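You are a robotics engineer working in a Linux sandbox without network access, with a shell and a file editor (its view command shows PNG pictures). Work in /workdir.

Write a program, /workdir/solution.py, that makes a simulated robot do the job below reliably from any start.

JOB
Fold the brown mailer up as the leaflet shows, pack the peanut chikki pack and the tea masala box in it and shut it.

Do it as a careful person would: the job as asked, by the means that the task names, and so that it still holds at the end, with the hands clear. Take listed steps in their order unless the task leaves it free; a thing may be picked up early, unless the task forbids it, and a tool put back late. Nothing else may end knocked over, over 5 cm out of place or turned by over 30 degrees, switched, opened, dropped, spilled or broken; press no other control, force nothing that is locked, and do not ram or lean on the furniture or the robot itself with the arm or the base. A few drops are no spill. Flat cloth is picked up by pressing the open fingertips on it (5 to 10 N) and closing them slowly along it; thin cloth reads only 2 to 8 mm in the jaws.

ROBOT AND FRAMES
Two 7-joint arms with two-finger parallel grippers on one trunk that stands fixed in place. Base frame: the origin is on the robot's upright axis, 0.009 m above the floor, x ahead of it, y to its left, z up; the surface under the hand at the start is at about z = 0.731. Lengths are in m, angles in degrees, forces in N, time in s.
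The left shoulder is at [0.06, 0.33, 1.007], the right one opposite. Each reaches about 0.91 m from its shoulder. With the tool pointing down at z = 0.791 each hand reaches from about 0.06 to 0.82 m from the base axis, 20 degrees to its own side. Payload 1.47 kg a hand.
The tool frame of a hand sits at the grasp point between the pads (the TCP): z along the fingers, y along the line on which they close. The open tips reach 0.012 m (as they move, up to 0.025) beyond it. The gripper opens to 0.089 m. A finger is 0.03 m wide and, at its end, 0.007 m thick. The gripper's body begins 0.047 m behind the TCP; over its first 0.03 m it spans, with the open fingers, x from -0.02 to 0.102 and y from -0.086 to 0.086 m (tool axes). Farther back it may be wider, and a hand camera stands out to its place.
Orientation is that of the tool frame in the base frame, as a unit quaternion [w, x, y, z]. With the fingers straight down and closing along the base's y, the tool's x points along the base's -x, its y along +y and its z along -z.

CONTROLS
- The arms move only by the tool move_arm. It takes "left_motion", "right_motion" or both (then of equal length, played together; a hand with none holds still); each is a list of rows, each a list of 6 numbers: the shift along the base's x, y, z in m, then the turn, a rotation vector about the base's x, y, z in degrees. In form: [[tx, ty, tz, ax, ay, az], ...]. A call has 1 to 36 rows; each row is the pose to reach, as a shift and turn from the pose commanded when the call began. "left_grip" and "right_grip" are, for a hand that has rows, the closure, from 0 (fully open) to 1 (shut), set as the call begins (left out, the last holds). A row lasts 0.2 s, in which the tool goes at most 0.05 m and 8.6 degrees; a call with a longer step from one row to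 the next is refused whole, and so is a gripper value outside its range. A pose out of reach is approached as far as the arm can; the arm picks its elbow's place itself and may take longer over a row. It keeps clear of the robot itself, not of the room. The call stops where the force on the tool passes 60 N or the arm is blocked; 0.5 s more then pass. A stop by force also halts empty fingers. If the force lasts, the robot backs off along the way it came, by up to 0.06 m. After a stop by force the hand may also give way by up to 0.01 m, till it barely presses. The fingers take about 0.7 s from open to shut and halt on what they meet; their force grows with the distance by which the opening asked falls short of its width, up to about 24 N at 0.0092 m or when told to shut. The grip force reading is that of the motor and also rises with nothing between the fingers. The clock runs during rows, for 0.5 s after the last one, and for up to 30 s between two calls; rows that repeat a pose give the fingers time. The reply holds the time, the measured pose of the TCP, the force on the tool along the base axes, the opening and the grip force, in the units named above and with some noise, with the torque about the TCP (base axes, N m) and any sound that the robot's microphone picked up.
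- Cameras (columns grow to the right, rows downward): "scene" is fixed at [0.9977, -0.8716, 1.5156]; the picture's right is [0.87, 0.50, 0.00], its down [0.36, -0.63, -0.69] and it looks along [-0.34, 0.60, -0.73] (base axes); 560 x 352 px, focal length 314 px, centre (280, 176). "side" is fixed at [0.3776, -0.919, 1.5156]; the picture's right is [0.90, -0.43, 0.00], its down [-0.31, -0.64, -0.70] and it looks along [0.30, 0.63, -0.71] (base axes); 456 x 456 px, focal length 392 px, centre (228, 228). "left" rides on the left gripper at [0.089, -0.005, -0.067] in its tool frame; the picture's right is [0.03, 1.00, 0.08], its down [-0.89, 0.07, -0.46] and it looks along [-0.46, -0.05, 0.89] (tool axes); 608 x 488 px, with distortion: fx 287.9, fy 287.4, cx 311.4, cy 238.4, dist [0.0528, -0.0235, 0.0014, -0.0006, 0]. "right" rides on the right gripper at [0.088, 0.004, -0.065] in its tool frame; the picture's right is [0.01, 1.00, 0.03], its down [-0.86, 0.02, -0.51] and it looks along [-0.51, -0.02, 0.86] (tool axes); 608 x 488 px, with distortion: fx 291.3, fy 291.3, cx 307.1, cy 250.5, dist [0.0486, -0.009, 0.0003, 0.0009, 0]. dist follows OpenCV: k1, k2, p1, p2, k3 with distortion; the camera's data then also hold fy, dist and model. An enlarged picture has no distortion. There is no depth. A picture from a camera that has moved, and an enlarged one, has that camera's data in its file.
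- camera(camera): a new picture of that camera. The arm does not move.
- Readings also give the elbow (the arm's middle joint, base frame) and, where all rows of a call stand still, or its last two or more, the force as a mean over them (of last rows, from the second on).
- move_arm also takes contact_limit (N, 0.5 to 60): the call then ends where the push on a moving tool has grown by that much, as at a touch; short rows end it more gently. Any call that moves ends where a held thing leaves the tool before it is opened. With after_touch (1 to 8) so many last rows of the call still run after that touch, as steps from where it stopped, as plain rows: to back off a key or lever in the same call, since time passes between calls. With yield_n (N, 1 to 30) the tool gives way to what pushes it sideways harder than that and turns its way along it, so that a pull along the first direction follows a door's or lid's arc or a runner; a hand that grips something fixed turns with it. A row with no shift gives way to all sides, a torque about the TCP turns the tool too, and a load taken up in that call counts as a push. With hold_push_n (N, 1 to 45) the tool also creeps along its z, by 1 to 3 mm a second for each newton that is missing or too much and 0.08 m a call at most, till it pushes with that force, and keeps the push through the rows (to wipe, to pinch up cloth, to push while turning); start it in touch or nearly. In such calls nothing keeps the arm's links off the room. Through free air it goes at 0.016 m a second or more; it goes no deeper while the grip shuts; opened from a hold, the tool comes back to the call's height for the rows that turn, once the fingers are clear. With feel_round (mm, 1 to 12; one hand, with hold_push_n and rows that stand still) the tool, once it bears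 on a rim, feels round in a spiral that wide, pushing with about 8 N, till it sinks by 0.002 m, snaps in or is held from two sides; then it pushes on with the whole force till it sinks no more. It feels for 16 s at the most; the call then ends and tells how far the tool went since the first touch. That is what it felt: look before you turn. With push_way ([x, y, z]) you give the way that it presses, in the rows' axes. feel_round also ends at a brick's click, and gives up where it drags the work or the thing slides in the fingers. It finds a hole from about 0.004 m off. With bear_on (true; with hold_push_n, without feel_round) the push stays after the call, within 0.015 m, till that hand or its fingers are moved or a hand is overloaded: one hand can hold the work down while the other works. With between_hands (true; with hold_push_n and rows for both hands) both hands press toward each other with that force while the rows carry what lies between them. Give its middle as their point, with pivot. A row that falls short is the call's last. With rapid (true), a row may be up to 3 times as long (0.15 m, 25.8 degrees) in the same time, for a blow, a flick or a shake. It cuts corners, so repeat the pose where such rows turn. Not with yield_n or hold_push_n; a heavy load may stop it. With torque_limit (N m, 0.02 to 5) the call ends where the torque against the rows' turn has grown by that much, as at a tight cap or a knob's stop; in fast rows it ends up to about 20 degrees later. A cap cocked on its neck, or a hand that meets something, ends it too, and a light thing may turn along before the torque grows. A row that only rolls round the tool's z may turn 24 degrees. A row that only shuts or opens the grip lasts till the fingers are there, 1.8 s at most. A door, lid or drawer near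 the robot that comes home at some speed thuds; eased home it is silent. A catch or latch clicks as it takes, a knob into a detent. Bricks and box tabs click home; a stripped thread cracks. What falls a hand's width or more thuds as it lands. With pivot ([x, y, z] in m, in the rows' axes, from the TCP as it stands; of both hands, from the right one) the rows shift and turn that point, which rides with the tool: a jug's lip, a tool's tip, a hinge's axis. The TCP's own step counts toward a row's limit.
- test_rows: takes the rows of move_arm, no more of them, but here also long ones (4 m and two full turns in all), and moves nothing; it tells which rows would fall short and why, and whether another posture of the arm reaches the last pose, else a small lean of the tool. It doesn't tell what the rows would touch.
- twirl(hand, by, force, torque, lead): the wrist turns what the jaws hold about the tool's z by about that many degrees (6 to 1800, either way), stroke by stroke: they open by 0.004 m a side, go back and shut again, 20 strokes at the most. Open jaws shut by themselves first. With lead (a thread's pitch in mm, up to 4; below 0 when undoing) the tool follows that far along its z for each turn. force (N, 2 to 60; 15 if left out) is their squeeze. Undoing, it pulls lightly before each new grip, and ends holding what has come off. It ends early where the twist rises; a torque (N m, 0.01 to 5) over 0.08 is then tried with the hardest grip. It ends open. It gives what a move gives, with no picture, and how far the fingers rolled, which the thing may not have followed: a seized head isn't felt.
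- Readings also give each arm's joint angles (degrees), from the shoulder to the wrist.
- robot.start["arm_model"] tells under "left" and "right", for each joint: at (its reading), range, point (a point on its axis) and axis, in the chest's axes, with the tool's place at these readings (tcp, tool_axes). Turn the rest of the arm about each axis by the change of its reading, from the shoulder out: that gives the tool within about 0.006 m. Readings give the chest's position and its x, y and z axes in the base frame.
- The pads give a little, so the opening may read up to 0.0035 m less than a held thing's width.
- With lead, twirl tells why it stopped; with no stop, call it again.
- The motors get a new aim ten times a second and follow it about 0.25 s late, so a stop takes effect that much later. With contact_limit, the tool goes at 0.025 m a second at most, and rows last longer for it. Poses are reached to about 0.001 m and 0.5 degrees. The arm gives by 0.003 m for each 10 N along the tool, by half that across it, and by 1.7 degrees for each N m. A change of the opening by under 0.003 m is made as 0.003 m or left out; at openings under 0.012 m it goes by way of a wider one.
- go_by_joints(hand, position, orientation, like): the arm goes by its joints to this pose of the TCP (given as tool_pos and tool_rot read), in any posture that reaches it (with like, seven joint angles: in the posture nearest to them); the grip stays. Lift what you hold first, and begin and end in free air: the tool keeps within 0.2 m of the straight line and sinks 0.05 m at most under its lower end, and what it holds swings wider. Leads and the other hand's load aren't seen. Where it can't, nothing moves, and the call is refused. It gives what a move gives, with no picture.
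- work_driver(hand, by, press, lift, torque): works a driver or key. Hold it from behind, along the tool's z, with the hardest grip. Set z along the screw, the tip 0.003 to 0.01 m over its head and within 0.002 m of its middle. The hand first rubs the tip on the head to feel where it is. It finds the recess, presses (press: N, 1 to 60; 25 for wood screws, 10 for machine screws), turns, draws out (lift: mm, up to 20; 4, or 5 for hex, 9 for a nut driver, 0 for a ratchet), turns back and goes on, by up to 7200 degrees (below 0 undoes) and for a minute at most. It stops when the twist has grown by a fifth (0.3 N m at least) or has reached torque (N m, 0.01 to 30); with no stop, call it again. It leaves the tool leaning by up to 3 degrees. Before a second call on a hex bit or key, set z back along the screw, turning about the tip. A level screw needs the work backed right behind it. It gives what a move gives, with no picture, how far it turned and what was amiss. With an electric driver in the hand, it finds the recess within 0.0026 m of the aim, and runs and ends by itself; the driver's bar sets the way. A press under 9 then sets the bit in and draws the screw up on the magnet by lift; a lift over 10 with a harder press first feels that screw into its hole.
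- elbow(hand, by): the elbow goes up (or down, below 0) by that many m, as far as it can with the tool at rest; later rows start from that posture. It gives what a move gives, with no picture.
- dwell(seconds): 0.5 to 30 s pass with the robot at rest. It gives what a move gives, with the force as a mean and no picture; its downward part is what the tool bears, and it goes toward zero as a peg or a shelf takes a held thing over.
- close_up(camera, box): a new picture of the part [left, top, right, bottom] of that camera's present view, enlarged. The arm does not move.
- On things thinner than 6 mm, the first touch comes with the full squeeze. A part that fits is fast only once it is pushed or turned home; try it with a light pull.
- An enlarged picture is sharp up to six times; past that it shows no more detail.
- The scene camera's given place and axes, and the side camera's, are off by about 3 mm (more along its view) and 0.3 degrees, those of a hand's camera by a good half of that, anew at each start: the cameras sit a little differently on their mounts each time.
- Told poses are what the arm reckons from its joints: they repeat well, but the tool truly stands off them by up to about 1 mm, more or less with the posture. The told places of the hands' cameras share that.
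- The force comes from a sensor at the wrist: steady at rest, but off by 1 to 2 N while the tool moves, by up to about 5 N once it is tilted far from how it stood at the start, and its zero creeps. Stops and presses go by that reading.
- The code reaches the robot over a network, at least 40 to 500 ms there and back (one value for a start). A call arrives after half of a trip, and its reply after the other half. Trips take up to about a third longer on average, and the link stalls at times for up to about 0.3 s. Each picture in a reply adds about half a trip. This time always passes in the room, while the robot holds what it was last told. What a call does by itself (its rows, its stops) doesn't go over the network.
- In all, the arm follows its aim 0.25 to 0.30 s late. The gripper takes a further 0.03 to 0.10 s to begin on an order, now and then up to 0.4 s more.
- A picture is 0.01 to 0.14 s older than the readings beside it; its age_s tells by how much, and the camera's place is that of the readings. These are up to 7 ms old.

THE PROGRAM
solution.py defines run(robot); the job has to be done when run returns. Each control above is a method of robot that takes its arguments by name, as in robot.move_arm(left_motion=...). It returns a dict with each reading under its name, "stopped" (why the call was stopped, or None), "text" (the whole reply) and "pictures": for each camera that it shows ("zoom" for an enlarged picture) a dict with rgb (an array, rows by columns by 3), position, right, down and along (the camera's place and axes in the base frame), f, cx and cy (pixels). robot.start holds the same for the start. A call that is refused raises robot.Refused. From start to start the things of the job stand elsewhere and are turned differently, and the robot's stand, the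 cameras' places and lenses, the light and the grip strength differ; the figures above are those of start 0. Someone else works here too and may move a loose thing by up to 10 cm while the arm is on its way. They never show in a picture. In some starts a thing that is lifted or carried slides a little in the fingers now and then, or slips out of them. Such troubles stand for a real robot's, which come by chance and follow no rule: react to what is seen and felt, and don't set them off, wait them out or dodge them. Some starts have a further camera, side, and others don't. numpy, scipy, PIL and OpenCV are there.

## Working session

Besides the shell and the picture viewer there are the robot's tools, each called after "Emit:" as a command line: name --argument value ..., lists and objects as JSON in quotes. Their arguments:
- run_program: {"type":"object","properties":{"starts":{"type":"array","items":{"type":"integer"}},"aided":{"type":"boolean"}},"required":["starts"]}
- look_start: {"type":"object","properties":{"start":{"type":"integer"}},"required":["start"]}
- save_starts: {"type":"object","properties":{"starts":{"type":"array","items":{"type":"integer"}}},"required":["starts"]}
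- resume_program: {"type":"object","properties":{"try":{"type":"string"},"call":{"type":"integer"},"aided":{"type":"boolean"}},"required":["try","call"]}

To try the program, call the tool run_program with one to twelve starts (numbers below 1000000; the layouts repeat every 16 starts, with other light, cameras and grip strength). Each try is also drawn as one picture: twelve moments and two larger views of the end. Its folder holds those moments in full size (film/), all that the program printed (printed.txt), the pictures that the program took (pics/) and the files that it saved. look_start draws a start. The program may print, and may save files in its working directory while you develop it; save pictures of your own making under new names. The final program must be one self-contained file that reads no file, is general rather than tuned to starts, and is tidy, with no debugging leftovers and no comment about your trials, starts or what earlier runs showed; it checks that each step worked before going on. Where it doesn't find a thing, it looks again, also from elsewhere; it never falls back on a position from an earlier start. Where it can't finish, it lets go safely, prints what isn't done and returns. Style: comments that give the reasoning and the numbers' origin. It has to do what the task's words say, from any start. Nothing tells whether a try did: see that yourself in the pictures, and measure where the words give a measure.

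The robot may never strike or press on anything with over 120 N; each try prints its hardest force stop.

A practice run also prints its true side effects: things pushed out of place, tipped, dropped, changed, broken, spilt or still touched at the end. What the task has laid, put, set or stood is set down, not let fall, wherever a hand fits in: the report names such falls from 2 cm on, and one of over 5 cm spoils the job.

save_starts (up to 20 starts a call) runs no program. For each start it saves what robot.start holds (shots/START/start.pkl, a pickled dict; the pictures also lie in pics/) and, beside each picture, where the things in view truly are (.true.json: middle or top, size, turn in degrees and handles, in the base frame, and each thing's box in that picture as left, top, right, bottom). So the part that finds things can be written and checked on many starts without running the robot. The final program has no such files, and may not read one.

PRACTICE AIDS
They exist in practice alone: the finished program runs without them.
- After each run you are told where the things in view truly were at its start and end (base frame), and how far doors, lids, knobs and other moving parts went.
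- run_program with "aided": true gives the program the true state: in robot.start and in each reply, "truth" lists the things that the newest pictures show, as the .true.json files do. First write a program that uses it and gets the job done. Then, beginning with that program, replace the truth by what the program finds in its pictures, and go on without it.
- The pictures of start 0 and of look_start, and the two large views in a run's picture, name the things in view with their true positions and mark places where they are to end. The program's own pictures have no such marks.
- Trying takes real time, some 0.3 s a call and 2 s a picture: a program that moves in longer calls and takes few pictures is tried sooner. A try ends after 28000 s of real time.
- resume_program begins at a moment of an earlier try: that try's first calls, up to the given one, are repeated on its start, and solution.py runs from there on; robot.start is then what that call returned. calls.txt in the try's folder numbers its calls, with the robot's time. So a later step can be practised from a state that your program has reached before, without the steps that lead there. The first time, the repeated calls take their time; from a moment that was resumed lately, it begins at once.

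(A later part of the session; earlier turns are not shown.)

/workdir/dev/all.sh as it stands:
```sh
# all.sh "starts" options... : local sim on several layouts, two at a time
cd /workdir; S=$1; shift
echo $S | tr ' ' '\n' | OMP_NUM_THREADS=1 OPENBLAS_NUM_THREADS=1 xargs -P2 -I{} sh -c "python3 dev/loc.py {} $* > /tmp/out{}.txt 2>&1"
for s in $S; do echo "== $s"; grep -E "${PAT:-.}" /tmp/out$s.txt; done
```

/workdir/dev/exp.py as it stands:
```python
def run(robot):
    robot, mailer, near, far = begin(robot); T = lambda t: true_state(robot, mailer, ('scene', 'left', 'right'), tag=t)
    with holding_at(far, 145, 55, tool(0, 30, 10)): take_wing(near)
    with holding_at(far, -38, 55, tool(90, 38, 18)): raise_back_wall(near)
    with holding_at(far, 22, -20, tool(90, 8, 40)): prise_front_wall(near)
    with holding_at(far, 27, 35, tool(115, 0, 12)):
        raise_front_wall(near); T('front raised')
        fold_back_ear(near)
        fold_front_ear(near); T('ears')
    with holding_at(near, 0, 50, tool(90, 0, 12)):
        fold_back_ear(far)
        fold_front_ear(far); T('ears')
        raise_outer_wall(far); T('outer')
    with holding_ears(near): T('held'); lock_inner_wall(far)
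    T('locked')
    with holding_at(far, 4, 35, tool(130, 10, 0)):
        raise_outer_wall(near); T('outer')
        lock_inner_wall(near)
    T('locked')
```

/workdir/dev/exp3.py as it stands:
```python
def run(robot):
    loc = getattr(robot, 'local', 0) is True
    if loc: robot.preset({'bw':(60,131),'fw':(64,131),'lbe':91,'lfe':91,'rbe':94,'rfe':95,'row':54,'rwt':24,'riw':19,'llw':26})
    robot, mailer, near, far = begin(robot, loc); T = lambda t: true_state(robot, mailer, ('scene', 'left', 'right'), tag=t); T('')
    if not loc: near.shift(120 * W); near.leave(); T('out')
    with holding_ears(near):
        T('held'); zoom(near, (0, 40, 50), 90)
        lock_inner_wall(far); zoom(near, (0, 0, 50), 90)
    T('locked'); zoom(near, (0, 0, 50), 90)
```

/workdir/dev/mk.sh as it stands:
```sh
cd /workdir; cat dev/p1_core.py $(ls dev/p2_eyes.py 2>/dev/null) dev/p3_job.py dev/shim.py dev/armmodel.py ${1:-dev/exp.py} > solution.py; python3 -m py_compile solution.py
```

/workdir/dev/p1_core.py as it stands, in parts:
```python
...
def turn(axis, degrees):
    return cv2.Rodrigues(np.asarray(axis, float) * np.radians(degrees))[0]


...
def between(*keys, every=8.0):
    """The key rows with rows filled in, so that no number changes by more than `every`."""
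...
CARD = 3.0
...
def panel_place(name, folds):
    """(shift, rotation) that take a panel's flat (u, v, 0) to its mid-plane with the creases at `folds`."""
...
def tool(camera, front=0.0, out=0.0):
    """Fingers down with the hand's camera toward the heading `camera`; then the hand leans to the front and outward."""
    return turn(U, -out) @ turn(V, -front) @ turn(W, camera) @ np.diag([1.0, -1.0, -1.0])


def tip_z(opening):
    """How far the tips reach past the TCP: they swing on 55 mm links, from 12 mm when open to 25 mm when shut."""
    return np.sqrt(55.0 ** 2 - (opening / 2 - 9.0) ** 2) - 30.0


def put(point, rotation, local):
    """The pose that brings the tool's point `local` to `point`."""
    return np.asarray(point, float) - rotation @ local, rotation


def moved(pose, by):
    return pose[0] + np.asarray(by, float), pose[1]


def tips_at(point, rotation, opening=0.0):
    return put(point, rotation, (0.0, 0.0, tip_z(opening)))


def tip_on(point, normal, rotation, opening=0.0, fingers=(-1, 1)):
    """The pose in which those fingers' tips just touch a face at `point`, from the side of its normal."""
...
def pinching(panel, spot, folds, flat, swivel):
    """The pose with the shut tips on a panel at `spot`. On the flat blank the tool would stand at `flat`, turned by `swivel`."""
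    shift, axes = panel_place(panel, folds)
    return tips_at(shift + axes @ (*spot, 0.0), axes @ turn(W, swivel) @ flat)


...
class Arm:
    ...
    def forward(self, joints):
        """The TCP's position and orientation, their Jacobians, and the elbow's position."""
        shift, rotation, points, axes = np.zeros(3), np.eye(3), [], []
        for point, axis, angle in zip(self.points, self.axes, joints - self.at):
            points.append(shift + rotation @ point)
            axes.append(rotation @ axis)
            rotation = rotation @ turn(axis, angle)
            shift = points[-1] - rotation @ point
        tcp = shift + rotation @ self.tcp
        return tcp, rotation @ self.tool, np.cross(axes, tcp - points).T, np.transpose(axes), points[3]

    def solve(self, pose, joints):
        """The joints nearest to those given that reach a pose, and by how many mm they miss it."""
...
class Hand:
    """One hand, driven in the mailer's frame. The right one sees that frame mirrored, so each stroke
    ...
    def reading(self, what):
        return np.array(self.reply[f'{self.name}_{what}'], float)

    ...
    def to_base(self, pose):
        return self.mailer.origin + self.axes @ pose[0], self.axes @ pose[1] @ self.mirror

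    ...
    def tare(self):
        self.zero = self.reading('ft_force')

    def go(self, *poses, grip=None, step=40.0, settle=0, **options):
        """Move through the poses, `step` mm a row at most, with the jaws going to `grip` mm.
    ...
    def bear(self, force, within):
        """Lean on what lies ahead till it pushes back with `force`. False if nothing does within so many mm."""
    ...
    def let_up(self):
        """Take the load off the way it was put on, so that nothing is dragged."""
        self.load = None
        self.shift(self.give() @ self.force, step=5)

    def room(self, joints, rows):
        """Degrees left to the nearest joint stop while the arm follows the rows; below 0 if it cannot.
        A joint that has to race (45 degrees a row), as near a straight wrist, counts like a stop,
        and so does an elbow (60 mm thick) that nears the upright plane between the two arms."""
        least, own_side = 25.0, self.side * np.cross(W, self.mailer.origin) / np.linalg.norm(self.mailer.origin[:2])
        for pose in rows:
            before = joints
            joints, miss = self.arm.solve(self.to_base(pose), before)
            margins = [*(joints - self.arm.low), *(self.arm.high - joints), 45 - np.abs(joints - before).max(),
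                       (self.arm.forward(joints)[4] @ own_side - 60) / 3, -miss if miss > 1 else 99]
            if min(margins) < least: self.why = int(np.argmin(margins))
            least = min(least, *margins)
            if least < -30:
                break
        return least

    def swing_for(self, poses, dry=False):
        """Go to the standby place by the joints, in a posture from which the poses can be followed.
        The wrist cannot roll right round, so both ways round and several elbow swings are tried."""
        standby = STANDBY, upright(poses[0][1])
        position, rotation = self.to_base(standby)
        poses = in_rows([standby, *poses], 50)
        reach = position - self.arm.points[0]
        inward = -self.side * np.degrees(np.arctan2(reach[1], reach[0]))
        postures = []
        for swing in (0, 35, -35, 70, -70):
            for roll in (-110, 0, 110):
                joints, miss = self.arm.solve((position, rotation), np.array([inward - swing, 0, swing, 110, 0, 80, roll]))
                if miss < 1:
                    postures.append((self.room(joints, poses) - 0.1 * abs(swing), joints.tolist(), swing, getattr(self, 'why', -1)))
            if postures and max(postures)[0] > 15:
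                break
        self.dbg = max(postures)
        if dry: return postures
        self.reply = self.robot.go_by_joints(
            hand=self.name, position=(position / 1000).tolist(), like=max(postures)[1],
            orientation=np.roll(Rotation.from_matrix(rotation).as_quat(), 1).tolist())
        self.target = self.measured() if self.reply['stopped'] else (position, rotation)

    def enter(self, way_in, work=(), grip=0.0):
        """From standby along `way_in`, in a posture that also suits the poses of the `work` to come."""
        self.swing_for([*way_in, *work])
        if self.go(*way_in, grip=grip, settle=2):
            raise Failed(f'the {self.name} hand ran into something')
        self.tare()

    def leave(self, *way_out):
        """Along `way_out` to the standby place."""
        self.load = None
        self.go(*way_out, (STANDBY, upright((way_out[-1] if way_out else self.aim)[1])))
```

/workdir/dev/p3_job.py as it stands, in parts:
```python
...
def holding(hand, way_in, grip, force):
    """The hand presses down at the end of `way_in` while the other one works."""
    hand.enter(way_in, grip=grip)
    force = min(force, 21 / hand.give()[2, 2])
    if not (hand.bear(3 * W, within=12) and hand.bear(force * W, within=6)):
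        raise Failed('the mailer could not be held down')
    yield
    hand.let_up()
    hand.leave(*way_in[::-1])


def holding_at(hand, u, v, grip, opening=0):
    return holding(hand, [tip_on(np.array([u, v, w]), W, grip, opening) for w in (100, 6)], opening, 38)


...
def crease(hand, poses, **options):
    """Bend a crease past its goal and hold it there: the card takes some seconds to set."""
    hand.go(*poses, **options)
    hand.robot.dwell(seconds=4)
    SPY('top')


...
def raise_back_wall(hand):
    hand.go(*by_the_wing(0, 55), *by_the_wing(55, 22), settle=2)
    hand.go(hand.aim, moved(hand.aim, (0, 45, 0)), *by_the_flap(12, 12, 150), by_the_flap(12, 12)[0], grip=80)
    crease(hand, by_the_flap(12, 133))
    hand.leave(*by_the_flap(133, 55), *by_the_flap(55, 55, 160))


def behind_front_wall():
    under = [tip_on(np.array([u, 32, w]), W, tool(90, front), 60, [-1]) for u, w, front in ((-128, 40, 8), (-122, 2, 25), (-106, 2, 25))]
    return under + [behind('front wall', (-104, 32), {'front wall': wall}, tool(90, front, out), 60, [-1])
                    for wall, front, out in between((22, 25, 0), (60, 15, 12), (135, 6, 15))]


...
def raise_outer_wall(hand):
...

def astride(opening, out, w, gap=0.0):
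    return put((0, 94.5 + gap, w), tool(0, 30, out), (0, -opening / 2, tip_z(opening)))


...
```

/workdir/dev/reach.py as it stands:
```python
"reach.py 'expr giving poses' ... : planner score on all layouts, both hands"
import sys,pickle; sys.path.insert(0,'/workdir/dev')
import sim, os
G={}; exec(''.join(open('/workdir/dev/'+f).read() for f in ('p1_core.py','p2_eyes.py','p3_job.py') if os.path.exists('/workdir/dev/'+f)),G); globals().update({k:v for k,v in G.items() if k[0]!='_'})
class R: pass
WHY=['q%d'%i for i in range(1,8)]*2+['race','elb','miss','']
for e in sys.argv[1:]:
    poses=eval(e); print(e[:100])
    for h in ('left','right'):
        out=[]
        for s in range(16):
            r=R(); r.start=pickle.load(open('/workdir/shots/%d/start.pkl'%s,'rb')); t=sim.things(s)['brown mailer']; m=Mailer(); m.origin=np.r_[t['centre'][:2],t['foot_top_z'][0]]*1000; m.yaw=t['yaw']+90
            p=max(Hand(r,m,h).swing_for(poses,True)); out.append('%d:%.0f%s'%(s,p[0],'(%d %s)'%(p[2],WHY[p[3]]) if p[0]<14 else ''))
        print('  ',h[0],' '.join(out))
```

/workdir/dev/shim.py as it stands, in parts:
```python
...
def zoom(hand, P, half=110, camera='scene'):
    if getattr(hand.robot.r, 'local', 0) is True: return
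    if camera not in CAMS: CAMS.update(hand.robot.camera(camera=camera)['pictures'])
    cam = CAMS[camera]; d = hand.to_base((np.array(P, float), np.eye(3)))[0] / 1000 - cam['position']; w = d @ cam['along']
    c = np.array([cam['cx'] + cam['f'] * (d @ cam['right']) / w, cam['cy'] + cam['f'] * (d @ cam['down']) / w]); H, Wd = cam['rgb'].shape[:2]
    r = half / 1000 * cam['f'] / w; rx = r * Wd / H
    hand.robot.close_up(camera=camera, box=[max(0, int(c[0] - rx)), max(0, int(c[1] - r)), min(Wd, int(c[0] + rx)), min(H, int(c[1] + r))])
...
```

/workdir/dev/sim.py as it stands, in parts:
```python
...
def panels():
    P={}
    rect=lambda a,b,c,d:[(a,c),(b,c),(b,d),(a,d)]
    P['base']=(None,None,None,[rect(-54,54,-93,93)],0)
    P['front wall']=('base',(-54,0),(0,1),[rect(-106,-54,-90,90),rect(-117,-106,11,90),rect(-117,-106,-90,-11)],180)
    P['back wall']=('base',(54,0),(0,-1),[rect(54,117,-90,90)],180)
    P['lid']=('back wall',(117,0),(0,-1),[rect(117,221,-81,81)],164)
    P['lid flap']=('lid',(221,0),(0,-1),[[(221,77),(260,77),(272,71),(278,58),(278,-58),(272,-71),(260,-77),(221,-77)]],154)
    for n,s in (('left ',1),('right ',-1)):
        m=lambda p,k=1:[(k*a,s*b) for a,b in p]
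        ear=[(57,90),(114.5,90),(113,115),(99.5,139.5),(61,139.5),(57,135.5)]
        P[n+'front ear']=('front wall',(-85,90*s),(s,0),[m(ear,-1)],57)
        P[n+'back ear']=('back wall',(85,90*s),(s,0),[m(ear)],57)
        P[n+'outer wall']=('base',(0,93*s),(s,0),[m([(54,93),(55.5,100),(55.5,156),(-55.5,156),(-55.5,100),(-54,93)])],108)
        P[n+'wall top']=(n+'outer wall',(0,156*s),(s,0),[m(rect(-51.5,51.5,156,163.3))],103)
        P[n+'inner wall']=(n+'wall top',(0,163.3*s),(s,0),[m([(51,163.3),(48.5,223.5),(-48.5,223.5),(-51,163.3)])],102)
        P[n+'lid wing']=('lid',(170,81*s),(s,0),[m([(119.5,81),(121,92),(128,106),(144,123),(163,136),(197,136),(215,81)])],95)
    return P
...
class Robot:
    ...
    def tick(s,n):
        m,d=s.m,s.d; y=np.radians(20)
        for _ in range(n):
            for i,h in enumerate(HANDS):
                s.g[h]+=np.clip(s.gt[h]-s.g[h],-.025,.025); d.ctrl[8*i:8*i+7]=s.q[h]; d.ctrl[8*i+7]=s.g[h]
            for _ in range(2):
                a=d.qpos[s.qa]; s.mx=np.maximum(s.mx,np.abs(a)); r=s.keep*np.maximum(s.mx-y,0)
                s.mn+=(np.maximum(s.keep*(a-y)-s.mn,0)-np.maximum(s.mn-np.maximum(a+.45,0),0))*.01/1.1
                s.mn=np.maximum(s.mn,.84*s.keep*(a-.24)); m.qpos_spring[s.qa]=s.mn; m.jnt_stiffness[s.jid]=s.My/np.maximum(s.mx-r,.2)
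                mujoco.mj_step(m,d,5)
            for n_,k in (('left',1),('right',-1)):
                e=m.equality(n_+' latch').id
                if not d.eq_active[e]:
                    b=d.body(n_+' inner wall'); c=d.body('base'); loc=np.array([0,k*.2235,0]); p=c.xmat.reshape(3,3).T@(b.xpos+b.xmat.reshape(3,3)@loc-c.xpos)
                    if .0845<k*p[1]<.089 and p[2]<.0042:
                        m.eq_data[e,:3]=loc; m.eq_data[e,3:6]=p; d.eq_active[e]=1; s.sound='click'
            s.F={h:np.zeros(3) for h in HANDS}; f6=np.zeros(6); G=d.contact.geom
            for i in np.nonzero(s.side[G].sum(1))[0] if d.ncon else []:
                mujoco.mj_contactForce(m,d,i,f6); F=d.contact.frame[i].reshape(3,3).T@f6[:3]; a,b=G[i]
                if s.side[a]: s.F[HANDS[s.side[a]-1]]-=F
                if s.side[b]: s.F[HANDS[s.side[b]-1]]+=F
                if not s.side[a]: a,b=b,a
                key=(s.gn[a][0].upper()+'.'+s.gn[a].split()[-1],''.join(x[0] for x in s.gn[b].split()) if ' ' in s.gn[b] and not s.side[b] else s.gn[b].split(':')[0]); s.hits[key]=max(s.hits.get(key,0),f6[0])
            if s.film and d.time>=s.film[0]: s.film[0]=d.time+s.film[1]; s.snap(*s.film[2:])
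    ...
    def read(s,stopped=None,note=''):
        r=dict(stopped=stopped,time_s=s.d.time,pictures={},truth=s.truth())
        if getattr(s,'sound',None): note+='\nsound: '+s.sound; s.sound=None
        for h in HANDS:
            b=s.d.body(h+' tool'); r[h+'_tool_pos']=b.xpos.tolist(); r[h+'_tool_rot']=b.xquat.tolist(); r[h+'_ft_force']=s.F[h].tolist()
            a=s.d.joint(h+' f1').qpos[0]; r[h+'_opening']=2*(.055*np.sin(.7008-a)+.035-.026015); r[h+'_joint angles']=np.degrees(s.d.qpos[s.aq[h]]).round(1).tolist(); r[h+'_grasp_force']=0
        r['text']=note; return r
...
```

```bash
cd /workdir
python3 - <<'EOF'
s=open('dev/sim.py').read()
s=s.replace("[rect(-54,54,-93,93)],0)","[rect(-54,54,-83.8,83.8)]+[rect(a,b,s*c,s*d) for s in (1,-1) for a,b,c,d in ((-54,54,89,93),(-17,17,83,90))],0)")
s=s.replace("[m([(51,163.3),(48.5,223.5),(-48.5,223.5),(-51,163.3)])]","[m([(51,163.3),(48.5,223.5),(-48.5,223.5),(-51,163.3)]),m(rect(20,37,220,227.3)),m(rect(-37,-20,220,227.3))]")
s=s.replace("if .0845<k*p[1]<.089 and p[2]<.0042:","if .0845<k*p[1]<.089 and p[2]<.0041:").replace("s.sound='click'","s.sound='click, click'").replace("'\\nsound: '","'\\nheard: '")
open('dev/sim.py','w').write(s)

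s=open('dev/p3_job.py').read()
a=s.index("def astride")
s=s[:a]+'''def astride(opening, out, w=21.0, gap=-2.0):
    return put((-10, 94.5 + gap, w), tool(0, 30, out), (-13, -opening / 2, tip_z(opening)))


def lock_inner_wall(hand):
    roll = [astride(50, out, w, gap) for out, w, gap in between((52, 43, 20), (52, 41, 5), (44, 21, 5), (40, 21, -2), (27, 21, -2))]
    pinch = [(astride(opening, out), opening) for opening, out in between((45, 20), (40, 14), (30, 8), (14, 10), every=5)]
    hand.enter([moved(roll[0], (0, 110, 5))], roll + [astride(10, 0)], grip=50)
    hand.go(*roll[:3], step=12, settle=2)
    SPY('over')
    hand.go(*roll[3:], step=5, settle=2)
    SPY('roll')
    for pose, opening in pinch:
        hand.go(pose, grip=opening, step=6)
        SPY('roll %d' % opening)
    for _ in range(5):
        hand.go(astride(10, 3, gap=0), grip=0, settle=5)
        SPY('shut')
        if hand.opening < 11:
            break
    hand.bear(33 * W, within=8)
    hand.go(hand.aim, settle=10)
    SPY('pushed')
    hand.let_up()
    ridge = tip_on(np.array([0, 87, 72]), W, tool(0, 30))
    hand.go(astride(10, 0, gap=0), moved(ridge, 10 * W), grip=30)
    hand.go(moved(ridge, 10 * W), ridge, grip=0, step=5, settle=2)
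    hand.tare()
    hand.bear(3 * W, within=9) and hand.bear(20 * W, within=4)
    SPY('seated')
    hand.let_up()
    hand.leave(moved(ridge, (-30, 0, 50)))


@contextmanager
def holding_front_wall(hand):
    def gripping(wall):
        shift, axes = panel_place('front wall', {'front wall': wall})
        return tips_at(shift + axes @ (-84, 45, 0), turn(V, wall - 90) @ tool(90, 0, 15), CARD)
    wall = hand.mailer.folds['front wall']
    way_in = [moved(gripping(wall), (-10, 15, 70)), gripping(wall)]
    hand.enter(way_in, grip=24)
    hand.go(gripping(wall), grip=0, settle=2)
    hand.bear(30 * W, within=6)
    yield
    hand.let_up()
    hand.go(hand.aim, grip=24)
    hand.leave(*way_in[::-1])
'''
open('dev/p3_job.py','w').write(s)
s=open('dev/exp3.py').read()
s+='''    with holding_front_wall(far):
        raise_outer_wall(near); T('outer')
        lock_inner_wall(near)
    T('locked'); zoom(near, (0, 0, 50), 120)
'''
open('dev/exp3.py','w').write(s)
EOF
sh dev/mk.sh dev/exp3.py; python3 dev/loc.py 2 since=38 | grep -v pressed | sed 's/ [lr][bf]e=[^ ]*//g; s/ llw=[^ ]*//' | cut -c1-170
```

```text
  TRUTH  #1 bw=60 fw=64 riw=19 row=54 rwt=24 | [557. 119. 750.] -4.0
  TRUTH  #6 bw=60 fw=64 riw=19 row=54 rwt=24 | [557. 119. 750.] -4.0
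  TRUTH held #40 bw=84 fw=81 riw=19 row=54 rwt=24 | [555.7 119.  750. ] -4.0
#41 swing_for enter<lock_inner_wall r [-130.  260.  230.] F [0. 0. 0.] o31 ['poor reach 12 [ 22. -14.   7. 129.   2.  65.  47.]']
#43  lock_inner_wall<run r [ -9.7 105.8  77.1] F [0.  1.6 0.8] o50  R.finger-riw:1 R.pad-riw:2
  TRUTH over #44 bw=85 fw=81 riw=27 row=90 rwt=37 | [555.7 119.  750. ] -4.0
#45  lock_inner_wall<run r [-9.2 83.  57.1] F [0.3 1.6 2.4] o51  R.pad-riw:5 R.pad-row:6
  TRUTH roll #46 bw=86 fw=81 riw=46 row=90 rwt=75 | [555.8 119.6 750. ] -3.9
#47  lock_inner_wall<run r [-9.5 81.2 55.3] F [0.5 1.3 2.2] o46  R.pad-row:8 R.pad-riw:4
  TRUTH roll 45 #48 bw=86 fw=81 riw=50 row=90 rwt=80 | [555.8 119.9 750. ] -3.8
#49  lock_inner_wall<run r [-9.7 80.8 54.5] F [0.5 1.2 2.2] o43  R.pad-row:7 R.pad-riw:3
  TRUTH roll 42 #50 bw=86 fw=81 riw=53 row=90 rwt=82 | [555.8 119.9 750. ] -3.8
#51  lock_inner_wall<run r [-9.8 80.4 53.7] F [0.5 1.2 2.2] o41  R.pad-row:7 R.pad-riw:3
  TRUTH roll 40 #52 bw=86 fw=81 riw=56 row=90 rwt=83 | [555.8 119.9 750. ] -3.8
#53  lock_inner_wall<run r [-10.   81.   52.9] F [0.7 0.8 2.1] o36  R.pad-row:9 R.pad-riw:3
  TRUTH roll 35 #54 bw=86 fw=81 riw=63 row=90 rwt=83 | [555.8 120.1 750. ] -3.8
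#55  lock_inner_wall<run r [-10.2  81.9  52.2] F [0.7 0.7 2. ] o31  R.pad-row:10 R.pad-riw:5
  TRUTH roll 30 #56 bw=86 fw=81 riw=70 row=90 rwt=83 | [555.8 120.3 750. ] -3.7
#57  lock_inner_wall<run r [-10.3  84.4  52. ] F [0.6 1.  2. ] o27  R.pad-row:8 R.pad-riw:3
  TRUTH roll 26 #58 bw=86 fw=82 riw=75 row=88 rwt=82 | [555.7 120.4 750. ] -3.7
#59  lock_inner_wall<run r [-10.4  86.5  51.8] F [0.7 0.8 1.9] o23  R.pad-row:8 R.pad-riw:3
  TRUTH roll 22 #60 bw=86 fw=82 riw=82 row=88 rwt=81 | [555.7 120.5 750. ] -3.7
#61  lock_inner_wall<run r [-10.4  88.6  51.5] F [0.7 0.6 1.7] o19  R.pad-row:8 R.pad-riw:3
  TRUTH roll 18 #62 bw=86 fw=82 riw=88 row=88 rwt=80 | [555.7 120.6 750. ] -3.7
#63  lock_inner_wall<run r [-10.6  90.1  51.3] F [ 0.7 -0.4  1.7] o17  R.pad-row:9 R.pad-riw:9
  TRUTH roll 14 #64 bw=86 fw=82 riw=92 row=88 rwt=79 | [555.6 120.6 750. ] -3.8
#65  lock_inner_wall<run r [-11.   89.9  52. ] F [ 0.3 -0.8  4. ] o10  R.pad-row:28 R.pad-riw:32
  TRUTH shut #66 bw=86 fw=82 riw=107 row=89 rwt=72 | [555.1 119.7 750. ] -3.8
#68  lock_inner_wall<run r [-11.1  90.1  49.3] F [-0.4  0.6 26.5] o10  R.pad-row:31 R.pad-riw:24
  TRUTH pushed #69 bw=86 fw=82 riw=107 row=89 rwt=72 | [555.1 119.6 750. ] -3.8
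#71  lock_inner_wall<run r [-12.1  87.  109. ] F [0. 0. 0.] o30  R.pad-row:28 R.pad-riw:33
#72  lock_inner_wall<run r [-12.1  87.   99.3] F [0.  0.1 0.5] o-0  R.pad-riw:1
  TRUTH seated #79 bw=87 fw=82 riw=66 row=64 rwt=50 | [554.4 119.1 750. ] -3.9
#81  leave<lock_inner_wall r [-129.9  260.   230. ] F [-0.  -0.1 -0.5] o-0  R.pad-riw:0
#83  holding_ears<__exit__ l [-6.5 90.2 41. ] F [0. 0. 0.] o24  L.pad-lfe:1 L.pad-lbe:0
  TRUTH locked #87 bw=70 fw=76 riw=60 row=59 rwt=43 | [555.7 119.4 750. ] -4.2
#89  enter<holding_front_wall r [-67.3  51.3  53.5] F [-0.  -0.1 -0.5] o24  R.finger-riw:1
#90  holding_front_wall<__enter__ r [-67.   51.2  54.1] F [ 0.3 -0.1  0.7] o3  R.pad-fw:2
#97  prise l [ -1.1 189.7  20.5] F [0.1 1.5 2.5] o75  L.finger-table:4
#102  prise<raise_outer_wall l [ -1.  153.2  75.2] F [0.5 4.3 3.3] o76  L.finger-table:2 L.pad-liw:7 L.finger-liw:5
  TRUTH prised #103 bw=66 fw=75 liw=12 lwt=43 riw=59 row=57 rwt=42 | [552.6 113.6 750. ] -4.6
#104  raise_outer_wall<run l [ -0.  203.4  42.2] F [0. 0. 0.] o60  L.finger-liw:13
  TRUTH under #105 bw=66 fw=75 lwt=17 riw=59 row=57 rwt=42 | [552.5 113.5 750. ] -4.7
#106  crease<raise_outer_wall l [ -7.7  33.6 107.1] F [1.4 0.6 2.3] o60  L.pad-liw:2 L.finger-liw:3
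  TRUTH top #108 bw=66 fw=75 liw=16 low=90 lwt=60 riw=59 row=57 rwt=42 | [552.3 113.5 750. ] -4.6
#109  leave<raise_outer_wall l [-130.  260.  230.] F [0. 0. 0.] o60  L.finger-liw:3 L.pad-liw:2
  TRUTH outer #112 bw=66 fw=75 liw=3 low=48 lwt=28 riw=59 row=57 rwt=42 | [552.1 113.6 750. ] -4.6
#115  lock_inner_wall<run l [ -9.5 106.7  78. ] F [-0.   2.4  1.9] o50  L.finger-liw:2 L.pad-liw:3
  TRUTH over #116 bw=66 fw=75 liw=8 low=92 lwt=45 riw=58 row=57 rwt=42 | [551.6 113.5 750. ] -4.6
#117  lock_inner_wall<run l [-9.3 82.2 57.9] F [0.1 0.3 3.6] o50  L.pad-liw:6 R.body-riw:0 L.pad-low:1
  TRUTH roll #118 bw=67 fw=75 liw=57 low=91 lwt=64 riw=58 row=57 rwt=42 | [550.5 112.2 750. ] -4.7
#119  lock_inner_wall<run l [-9.6 80.6 55.9] F [0.2 0.3 3.4] o45  L.pad-low:8 L.pad-liw:3 R.body-riw:0
  TRUTH roll 45 #120 bw=67 fw=75 liw=70 low=90 lwt=62 riw=58 row=57 rwt=42 | [550.4 112.1 750. ] -4.7
#121  lock_inner_wall<run l [-9.8 80.3 55.1] F [0.3 0.4 3.4] o43  L.pad-low:5 L.pad-liw:5 R.body-riw:0
  TRUTH roll 42 #122 bw=67 fw=75 liw=75 low=90 lwt=61 riw=58 row=57 rwt=42 | [550.4 112.1 750. ] -4.7
#123  lock_inner_wall<run l [-9.9 80.1 54.3] F [0.2 0.7 3.2] o41  L.pad-low:6 L.pad-liw:5 R.body-riw:0
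  TRUTH roll 40 #124 bw=67 fw=75 liw=80 low=89 lwt=60 riw=58 row=57 rwt=42 | [550.4 112.1 750. ] -4.7
#125  lock_inner_wall<run l [-10.2  81.3  53.4] F [0.3 1.  3.3] o36  L.pad-low:10 L.pad-liw:4 R.body-riw:0
  TRUTH roll 35 #126 bw=67 fw=75 liw=87 low=88 lwt=60 riw=58 row=56 rwt=42 | [550.3 111.9 750. ] -4.8
#127  lock_inner_wall<run l [-10.4  82.   52.7] F [0.3 0.7 3.3] o31  L.pad-low:9 L.pad-liw:4 R.body-riw:0
  TRUTH roll 30 #128 bw=67 fw=75 liw=94 low=88 lwt=58 riw=58 row=56 rwt=42 | [550.3 111.9 750. ] -4.8
#129  lock_inner_wall<run l [-10.5  83.7  52.5] F [0.4 0.1 2.9] o28  L.pad-low:9 L.pad-liw:4 R.body-riw:0
  TRUTH roll 26 #130 bw=67 fw=75 liw=100 low=88 lwt=57 riw=58 row=56 rwt=42 | [550.3 111.9 750. ] -4.8
#131  lock_inner_wall<run l [-10.5  85.8  52.3] F [ 0.3 -0.2  2.8] o24  L.pad-low:9 L.pad-liw:5 R.body-riw:0
  TRUTH roll 22 #132 bw=67 fw=75 liw=106 low=88 lwt=55 riw=58 row=56 rwt=42 | [550.2 111.9 750. ] -4.8
#133  lock_inner_wall<run l [-10.6  87.8  52. ] F [ 0.3 -0.4  2.4] o20  L.pad-low:10 L.pad-liw:7 R.body-riw:0
  TRUTH roll 18 #134 bw=66 fw=75 liw=111 low=89 lwt=55 riw=58 row=56 rwt=42 | [550.2 111.9 750. ] -4.8
#135  lock_inner_wall<run l [-10.6  89.6  51.6] F [ 0.3 -0.9  2.7] o17  L.pad-low:11 L.pad-liw:9 R.body-riw:0
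  TRUTH roll 14 #136 bw=66 fw=75 liw=115 low=89 lwt=55 riw=58 row=56 rwt=42 | [550.2 111.9 750. ] -4.8
#137  lock_inner_wall<run l [-10.9  89.8  51.7] F [-1.   1.2  4.2] o10  L.pad-low:44 L.pad-liw:20 R.body-riw:0
  TRUTH shut #138 bw=66 fw=75 liw=122 low=89 lwt=56 riw=59 row=56 rwt=42 | [549.8 112.8 750. ] -4.7
#140  lock_inner_wall<run l [-11.5  89.8  48.1] F [-1.1 -2.4 26.1] o10  L.pad-low:26 L.pad-liw:14 R.body-riw:0
  TRUTH pushed #141 bw=66 fw=76 liw=120 low=89 lwt=58 riw=59 row=56 rwt=42 | [549.5 112.8 750. ] -4.9
#143  lock_inner_wall<run l [-12.1  87.  109. ] F [0. 0. 0.] o30  L.pad-low:17 L.pad-liw:11 R.body-riw:0 L.pad-lwt:2
#144  lock_inner_wall<run l [-11.9  88.2 100.3] F [-0.2  1.5  2.2] o9  R.body-riw:0 L.pad-liw:32
  TRUTH seated #150 bw=66 fw=75 liw=81 low=44 lwt=40 riw=59 row=57 rwt=43 | [547.9 114.1 750. ] -4.2
#152  leave<lock_inner_wall l [-130.  260.  230.] F [ 0.2 -1.5 -2.2] o-0  L.pad-liw:2 R.body-riw:0
#154  holding_front_wall<__exit__ r [-64.2  46.8  45.4] F [0. 0. 0.] o24  R.pad-fw:0
#155  leave<holding_front_wall r [-130.   259.9  230. ] F [0. 0. 0.] o24  R.finger-riw:0
  TRUTH locked #158 bw=66 fw=71 liw=67 low=46 lwt=31 riw=58 row=55 rwt=41 | [550.8 116.2 750. ] -4.1
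t 145.29999999996568
```

```bash
cd /workdir; python3 - <<'EOF'
s=open('dev/p3_job.py').read()
s=s.replace("between((45, 20), (40, 14), (30, 8), (14, 10), every=5)","between((46, 19), (42, 10), (32, -4), (26, -3), (20, -1), (14, 2), every=9)")
s=s.replace("""        SPY('roll %d' % opening)
""","""        if opening < 35: SPY('roll %d' % opening)
""").replace("astride(10, 3, gap=0), grip=0","astride(10, 1, gap=0), grip=0")
s=s.replace("""    hand.bear(33 * W, within=8)
    hand.go(hand.aim, settle=10)
    SPY('pushed')
    hand.let_up()
""","""    hand.go(astride(17, -10, 17, 7), settle=3)
    SPY('pushed')
""")
open('dev/p3_job.py','w').write(s)
EOF
cat > dev/f.sh <<'EOF'
grep -v pressed | sed 's/ [lr][bf]e=[^ ]*//g; s/ llw=[^ ]*//; s/<[a-z_<>]*//' | cut -c1-${1:-150}
EOF
sh dev/mk.sh dev/exp3.py; python3 dev/loc.py 2 since=48 | sh dev/f.sh
```

```text
  TRUTH  #1 bw=60 fw=64 riw=19 row=54 rwt=24 | [557. 119. 750.] -4.0
  TRUTH  #6 bw=60 fw=64 riw=19 row=54 rwt=24 | [557. 119. 750.] -4.0
  TRUTH held #40 bw=84 fw=81 riw=19 row=54 rwt=24 | [555.7 119.  750. ] -4.0
  TRUTH over #44 bw=85 fw=81 riw=27 row=90 rwt=37 | [555.7 119.  750. ] -4.0
  TRUTH roll #46 bw=86 fw=81 riw=46 row=90 rwt=75 | [555.8 119.6 750. ] -3.9
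#48  lock_inner_wall r [-9.7 77.3 52.7] F [0.5 1.3 2.1] o43  R.pad-row:8 R.pad-riw:4
#49  lock_inner_wall r [-9.8 76.  50.8] F [0.9 0.9 1.9] o38  R.pad-row:9 R.pad-riw:3
#50  lock_inner_wall r [-7.6 77.2 49.4] F [-4.3 29.   5.7] o33  R.pad-row:9 R.pad-riw:3 L.wrist-right fore:42
  TRUTH roll 32 #51 bw=82 fw=83 riw=77 row=88 rwt=82 | [557.2 123.6 750. ] -2.8
#52  lock_inner_wall r [-9.7 79.2 49.7] F [2.7 2.9 2. ] o27  R.pad-riw:4 L.wrist-right fore:27 R.pad-row:4
  TRUTH roll 26 #53 bw=82 fw=82 riw=82 row=90 rwt=80 | [555.1 121.9 750. ] -3.0
#54  lock_inner_wall r [-11.1  82.   50. ] F [-0.2  0.4  1.6] o21  R.pad-row:10 R.pad-riw:6
  TRUTH roll 20 #55 bw=82 fw=82 riw=88 row=90 rwt=79 | [554.4 121.3 750. ] -3.5
#56  lock_inner_wall r [-11.2  86.4  50.2] F [-0.3  0.2  1.3] o15  R.pad-row:13 R.pad-riw:13
  TRUTH roll 14 #57 bw=82 fw=82 riw=98 row=89 rwt=75 | [554.3 121.1 750. ] -3.5
#58  lock_inner_wall r [-11.3  89.8  49.8] F [-1.4  2.5  0. ] o10 ['heard: click, click'] R.pad-row:46 R.pad-riw:47
  TRUTH shut #59 bw=82 fw=81 riw=100 row=89 rwt=80 | [554.6 119.7 750. ] -3.9
#60  lock_inner_wall r [-8.2 87.  52. ] F [-1.   2.6  4.4] o11 [' stopped force'] R.pad-row:29 R.pad-riw:27 L.wrist-right fore:62
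  TRUTH pushed #61 bw=82 fw=81 riw=101 row=90 rwt=80 | [556.4 120.8 750. ] -3.0
#62  lock_inner_wall r [-12.3  88.4 105.5] F [0. 0. 0.] o30  R.pad-row:21 R.pad-riw:22
#63  lock_inner_wall r [-12.3  88.5  95.5] F [0. 0. 0.] o0
  TRUTH seated #68 bw=82 fw=82 riw=98 row=89 rwt=82 | [555.7 122.9 750. ] -3.6
#72  holding_ears l [-5.3 94.3 41.4] F [0. 0. 0.] o24  L.pad-lfe:1
  TRUTH locked #76 bw=82 fw=82 riw=99 row=89 rwt=81 | [558.7 123.5 750. ] -3.7
#79  holding_front_wall r [-61.7  51.3  54.6] F [-0.  0. -0.] o3  R.pad-fw:1
#86  prise l [ -1.1 189.7  20.5] F [0.1 1.5 2.5] o75  L.finger-table:5
#90  prise l [ -1.1 156.1  74.9] F [0.8 4.1 2.7] o76  L.finger-table:3 L.pad-liw:7 L.finger-liw:4
  TRUTH prised #91 bw=82 fw=81 liw=12 lwt=44 riw=100 row=89 rwt=80 | [555.7 120.7 750. ] -4.2
#92  raise_outer_wall l [ -0.  203.4  42.2] F [0. 0. 0.] o60  L.finger-liw:5 L.pad-liw:8
  TRUTH under #93 bw=82 fw=81 lwt=17 riw=100 row=89 rwt=80 | [555.3 120.8 750. ] -4.0
#94  crease l [ -7.8  33.8 107.1] F [0.8 0.9 2.4] o60  L.pad-liw:9 L.finger-liw:6
  TRUTH top #96 bw=81 fw=81 liw=11 low=90 lwt=69 riw=100 row=89 rwt=80 | [555.1 119.6 750. ] -4.3
#97  leave l [-130.  260.  230.] F [0. 0. 0.] o60  L.finger-liw:3
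  TRUTH outer #100 bw=81 fw=81 liw=3 low=87 lwt=47 l=-7 riw=100 row=89 rwt=80 | [555.  119.7 750. ] -4.2
#103  lock_inner_wall l [ -9.3 106.7  78. ] F [0.5 2.4 1.7] o50  L.pad-liw:3
  TRUTH over #104 bw=81 fw=81 liw=4 low=90 lwt=52 l=-2 riw=100 row=89 rwt=80 | [554.5 120.  750. ] -4.0
#105  lock_inner_wall l [-9.3 82.6 57.5] F [0.2 0.9 2.8] o50  L.pad-liw:7 L.pad-low:3
  TRUTH roll #106 bw=81 fw=81 liw=38 low=90 lwt=82 riw=100 row=89 rwt=80 | [553.9 118.7 750. ] -4.2
#107  lock_inner_wall l [-9.6 80.2 55.2] F [0.4 1.1 2.4] o47  L.pad-low:8 L.pad-liw:3
#108  lock_inner_wall l [-9.9 77.6 52.8] F [0.4 1.5 2.3] o43  L.pad-low:8 L.pad-liw:4 L.cam-llw:1
#109  lock_inner_wall l [-10.5  76.9  52. ] F [-1.3  2.1  4.3] o38  L.cam-llw:6 L.pad-low:11 L.pad-liw:4
#110  lock_inner_wall l [-10.4  76.9  51. ] F [-1.5  3.6  5.5] o33  L.cam-llw:7 L.pad-low:9 L.pad-liw:4
  TRUTH roll 32 #111 bw=81 fw=81 liw=73 low=90 lwt=81 riw=100 row=89 rwt=80 | [553.9 118.5 750. ] -4.2
#112  lock_inner_wall l [-10.6  79.4  51.5] F [-1.1  2.3  5.1] o27  L.cam-llw:6 L.pad-low:10 L.pad-liw:4
  TRUTH roll 26 #113 bw=81 fw=81 liw=81 low=91 lwt=79 l=-2 riw=100 row=89 rwt=80 | [553.9 118.3 750. ] -4.3
#114  lock_inner_wall l [-10.7  82.4  51.9] F [-0.8  0.9  4.6] o21  L.cam-llw:3 L.pad-low:10 L.pad-liw:3
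  TRUTH roll 20 #115 bw=81 fw=81 liw=88 low=90 lwt=78 l=-2 riw=100 row=89 rwt=80 | [553.9 118.2 750. ] -4.3
#116  lock_inner_wall l [-10.6  86.6  51.8] F [-0.4  0.4  3.9] o16  L.cam-llw:3 L.pad-low:8 L.pad-liw:14
  TRUTH roll 14 #117 bw=81 fw=81 liw=96 low=89 lwt=76 l=-2 riw=100 row=89 rwt=80 | [553.9 118.2 750. ] -4.3
#118  lock_inner_wall l [-10.8  89.6  51.5] F [-1.3  0.6  4.4] o10  L.cam-llw:5 L.pad-low:47 L.pad-liw:57
  TRUTH shut #119 bw=81 fw=81 liw=100 low=89 lwt=80 l=-2 riw=100 row=89 rwt=80 | [553.8 118.9 750. ] -4.3
#120  lock_inner_wall l [-10.7  87.9  51.2] F [-4.6  2.  13.3] o15 ['heard: click, click'] L.cam-llw:13 L.pad-low:33 L.pad-liw:25
  TRUTH pushed #121 bw=81 fw=81 liw=101 low=90 lwt=80 riw=100 row=89 rwt=80 | [553.8 118.9 750. ] -4.3
#122  lock_inner_wall l [-12.1  87.  109. ] F [0. 0. 0.] o30  L.cam-llw:11 L.pad-low:24 L.pad-liw:22
#123  lock_inner_wall l [-12.1  87.   99. ] F [0. 0. 0.] o0
  TRUTH seated #129 bw=82 fw=82 liw=99 low=89 lwt=82 riw=100 row=89 rwt=80 | [553.2 119.2 750. ] -4.0
#133  holding_front_wall r [-59.9  49.1  44.5] F [0. 0. 0.] o24  R.pad-fw:1
  TRUTH locked #137 bw=82 fw=82 liw=100 low=89 lwt=81 riw=100 row=89 rwt=80 | [554.1 122.2 750. ] -3.7
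t 130.17999999989348
```

```bash
cd /workdir
python3 - <<'EOF'
s=open('dev/p1_core.py').read()
s=s.replace("their Jacobians, and the elbow's position.","their Jacobians, and points along the arm from elbow to hand.")
s=s.replace("""        return tcp, rotation @ self.tool, np.cross(axes, tcp - points).T, np.transpose(axes), points[3]
""","""        rotation = rotation @ self.tool
        limb = np.vstack([np.linspace(points[3], points[5], 6), tcp - np.outer((220, 160, 100), rotation[:, 2])])
        return tcp, rotation, np.cross(axes, tcp - points).T, np.transpose(axes), limb
""")
a=s.index("    def room("); b=s.index("    def swing_for")
s=s[:a]+'''    def room(self, joints, rows, staying):
        """Degrees left to the nearest joint stop while the arm follows the rows; below 0 if it cannot.
        A joint that has to race (50 degrees a row), as near a straight wrist, counts like a stop, and so does
        nearing the other arm (links 100 mm thick). A hand that is staying leaves the other half of the mailer free."""
        least, other = 25.0, self.other.arm.forward(self.other.reading('joint angles'))[4]
        for pose in rows:
            before = joints
            joints, miss = self.arm.solve(self.to_base(pose), before)
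            limb = self.arm.forward(joints)[4]
            gap = np.linalg.norm(limb[:, None] - other, axis=2).min() - 100
            if staying:
                gap = min(gap, self.side * limb[0, 1] - 100, (limb[5] - self.mailer.origin) @ self.axes[:, 1] - 20)
            margins = [*(joints - self.arm.low), *(self.arm.high - joints), 50 - np.abs(joints - before).max(),
                       gap / 2, -miss if miss > 1 else 99]
            if min(margins) < least: self.why = int(np.argmin(margins))
            least = min(least, *margins)
            if least < -30:
                break
        return least

'''+s[b:]
s=s.replace("def swing_for(self, poses, dry=False)","def swing_for(self, poses, staying=False, dry=False)").replace("self.room(joints, poses)","self.room(joints, poses, staying)")
s=s.replace("def enter(self, way_in, work=(), grip=0.0):","def enter(self, way_in, work=(), grip=0.0, staying=False):").replace("self.swing_for([*way_in, *work])","self.swing_for([*way_in, *work], staying)")
open('dev/p1_core.py','w').write(s)
s=open('dev/p3_job.py').read()
s=s.replace("hand.enter(way_in, grip=grip)","hand.enter(way_in, grip=grip, staying=True)").replace("hand.enter(way_in, grip=24)","hand.enter(way_in, grip=24, staying=True)")
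s=s.replace('''def behind_front_wall():''','''def flatten_wing(hand):
    def at(wing, v=112):
        return pinching('left lid wing', (178, v), {'back wall': 66, 'left lid wing': wing}, tool(0, 0, 90), -40)
    way_in, bend = [moved(at(24, 175), 40 * W), at(24, 160), at(24)], [at(wing) for wing, in between([24], [-22])]
    hand.enter(way_in, bend, grip=60)
    hand.go(at(24), grip=0, settle=2)
    crease(hand, bend)
    hand.go(at(0))
    hand.go(at(0), grip=50)
    hand.leave(at(0, 160), moved(at(10, 180), 40 * W))


def behind_front_wall():''')
open('dev/p3_job.py','w').write(s)
s=open('dev/exp.py').read()
s=s.replace("raise_back_wall(near)","raise_back_wall(near); flatten_wing(near); T('back')").replace("with holding_at(far, 4, 35, tool(130, 10, 0)):","with holding_front_wall(far):")
open('dev/exp.py','w').write(s)
s=open('dev/reach.py').read()
s=s.replace("p=max(Hand(r,m,h).swing_for(poses,True))","H=Hand(r,m,h); H.other=O=Hand(r,m,'left' if h=='right' else 'right'); O.reply=dict(r.start); O.reply[O.name+'_joint angles']=[-90,0,0,110,0,80,0]; p=max(H.swing_for(poses,e.endswith('#s'),True))")
open('dev/reach.py','w').write(s)
EOF
sed -i 's/; s\/ llw=\[^ \]\*\/\///' dev/f.sh; sh dev/mk.sh; time PAT="TRUTH (back|held|locked|shut|pushed|outer)|^#|Error|Failed" sh dev/all.sh "2 1" q=1 away=1 | sh dev/f.sh 190
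```

```text
== 2
    raise Failed('the mailer could not be held down')
solution.Failed: the mailer could not be held down
#21 swing_for enter r [-130.   260.   230.1] F [0. 0. 0.] o0 ['poor reach 1 [-38. -29.  59. 128.  26.  70. 108.]']
#33  crease l [-99.3  51.4 142.9] F [ 2.4 -0.4  0.4] o80  L.pad-lf:3 L.pad-lid:3 R.body-lf:0
#36  leave l [-129.9  260.   230. ] F [0. 0. 0.] o80  L.pad-lid:2 R.body-lf:0 L.pad-lf:1
#37 swing_for enter l [-130.  260.  230.] F [0. 0. 0.] o80 ['poor reach -42 [  2. -16.  -9. 131.  -3.  65. -66.]']
#40  crease l [ 74.4 125.7 115.8] F [4.  6.3 7.5] o3 ['left hand out of reach row 6 by 62 q [-13.  85.  47.  14.   3. 120. -92.]'] L.pad-llw:15
#46  leave l [  1.8 106.2  90. ] F [5.  5.  2.7] o52 ['left hand out of reach row 4 by 305 q [  1.  97.  42.  -3.  -1. 146. -73.] stopped force']
  TRUTH back #49 bw=125 llw=13 l=-44 | [550.4 111.6 750. ] -0.5
#53  enter r [18.6 -6.2 41.3] F [-4.   1.7 11.8] o-0  R.finger-rlw:30 L.body-llw:14 R.pad-rlw:4 R.body-lf:21 R.knuckle-lf:32 L.knuckle-llw:7 R.finger-lid:12 L.cam-lf:2 R.knuckle-lid:1 R.pad-
== 1
  TRUTH back #49 bw=68 | [595.8 -35.5 741. ] -20.7
#57 swing_for enter r [-130.  260.  230.] F [0. 0. 0.] o50 ['poor reach 10 [ 70. -39. -45. 140. -28.  72. 152.]']
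#86  crease r [37.8 61.6 55.3] F [-0.7  1.3  0.7] o-0  R.finger-rbe:3 L.knuckle-lid:1
  TRUTH outer #139 bw=61 fw=62 liw=8 low=50 lwt=27 rlw=4 | [597.8 -37.  741. ] -19.0
#164  holding_ears l [ 1.5 84.  81.1] F [-0.3  0.2  5.7] o31  L.finger-lfe:3 L.finger-lbe:3 L.knuckle-lid:0
#168 swing_for enter r [-130.  260.  230.] F [0. 0. 0.] o0  L.knuckle-lid:0
#169  enter r [-6.  89.5 51.1] F [0. 0. 0.] o24  L.knuckle-lid:0
#170  holding_ears r [-5.9 89.7 50.9] F [ 0.2  0.2 -0.2] o3  L.knuckle-lid:0 R.pad-rfe:2 R.pad-rbe:1
  TRUTH held #175 bw=89 fw=80 liw=7 low=46 lwt=26 rlw=4 | [597.  -37.9 741. ] -18.8
  TRUTH shut #194 bw=89 fw=81 liw=100 low=89 lwt=80 rlw=4 | [596.1 -39.3 741. ] -18.9
  TRUTH pushed #196 bw=90 fw=81 liw=101 low=90 lwt=80 rlw=4 | [596.5 -39.8 741. ] -19.3
  TRUTH locked #211 bw=89 fw=82 liw=99 low=89 lwt=81 rlw=4 | [597.  -39.2 741. ] -18.8
  TRUTH outer #235 bw=83 fw=81 liw=100 low=89 lwt=80 rlw=4 row=47 rwt=36 | [594.  -35.9 741. ] -18.3
  TRUTH shut #254 bw=82 fw=81 liw=100 low=89 lwt=80 riw=101 rlw=4 row=89 rwt=80 | [592.4 -34.9 741. ] -18.2
  TRUTH pushed #256 bw=82 fw=81 liw=100 low=89 lwt=80 riw=101 rlw=4 row=90 rwt=80 | [592.8 -34.8 741. ] -18.0
  TRUTH locked #272 bw=82 fw=82 liw=100 low=89 lwt=80 riw=99 rlw=4 row=89 rwt=81 | [593.3 -36.8 741. ] -18.7
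real	0m35.694s
user	0m45.417s
sys	0m0.234s
```

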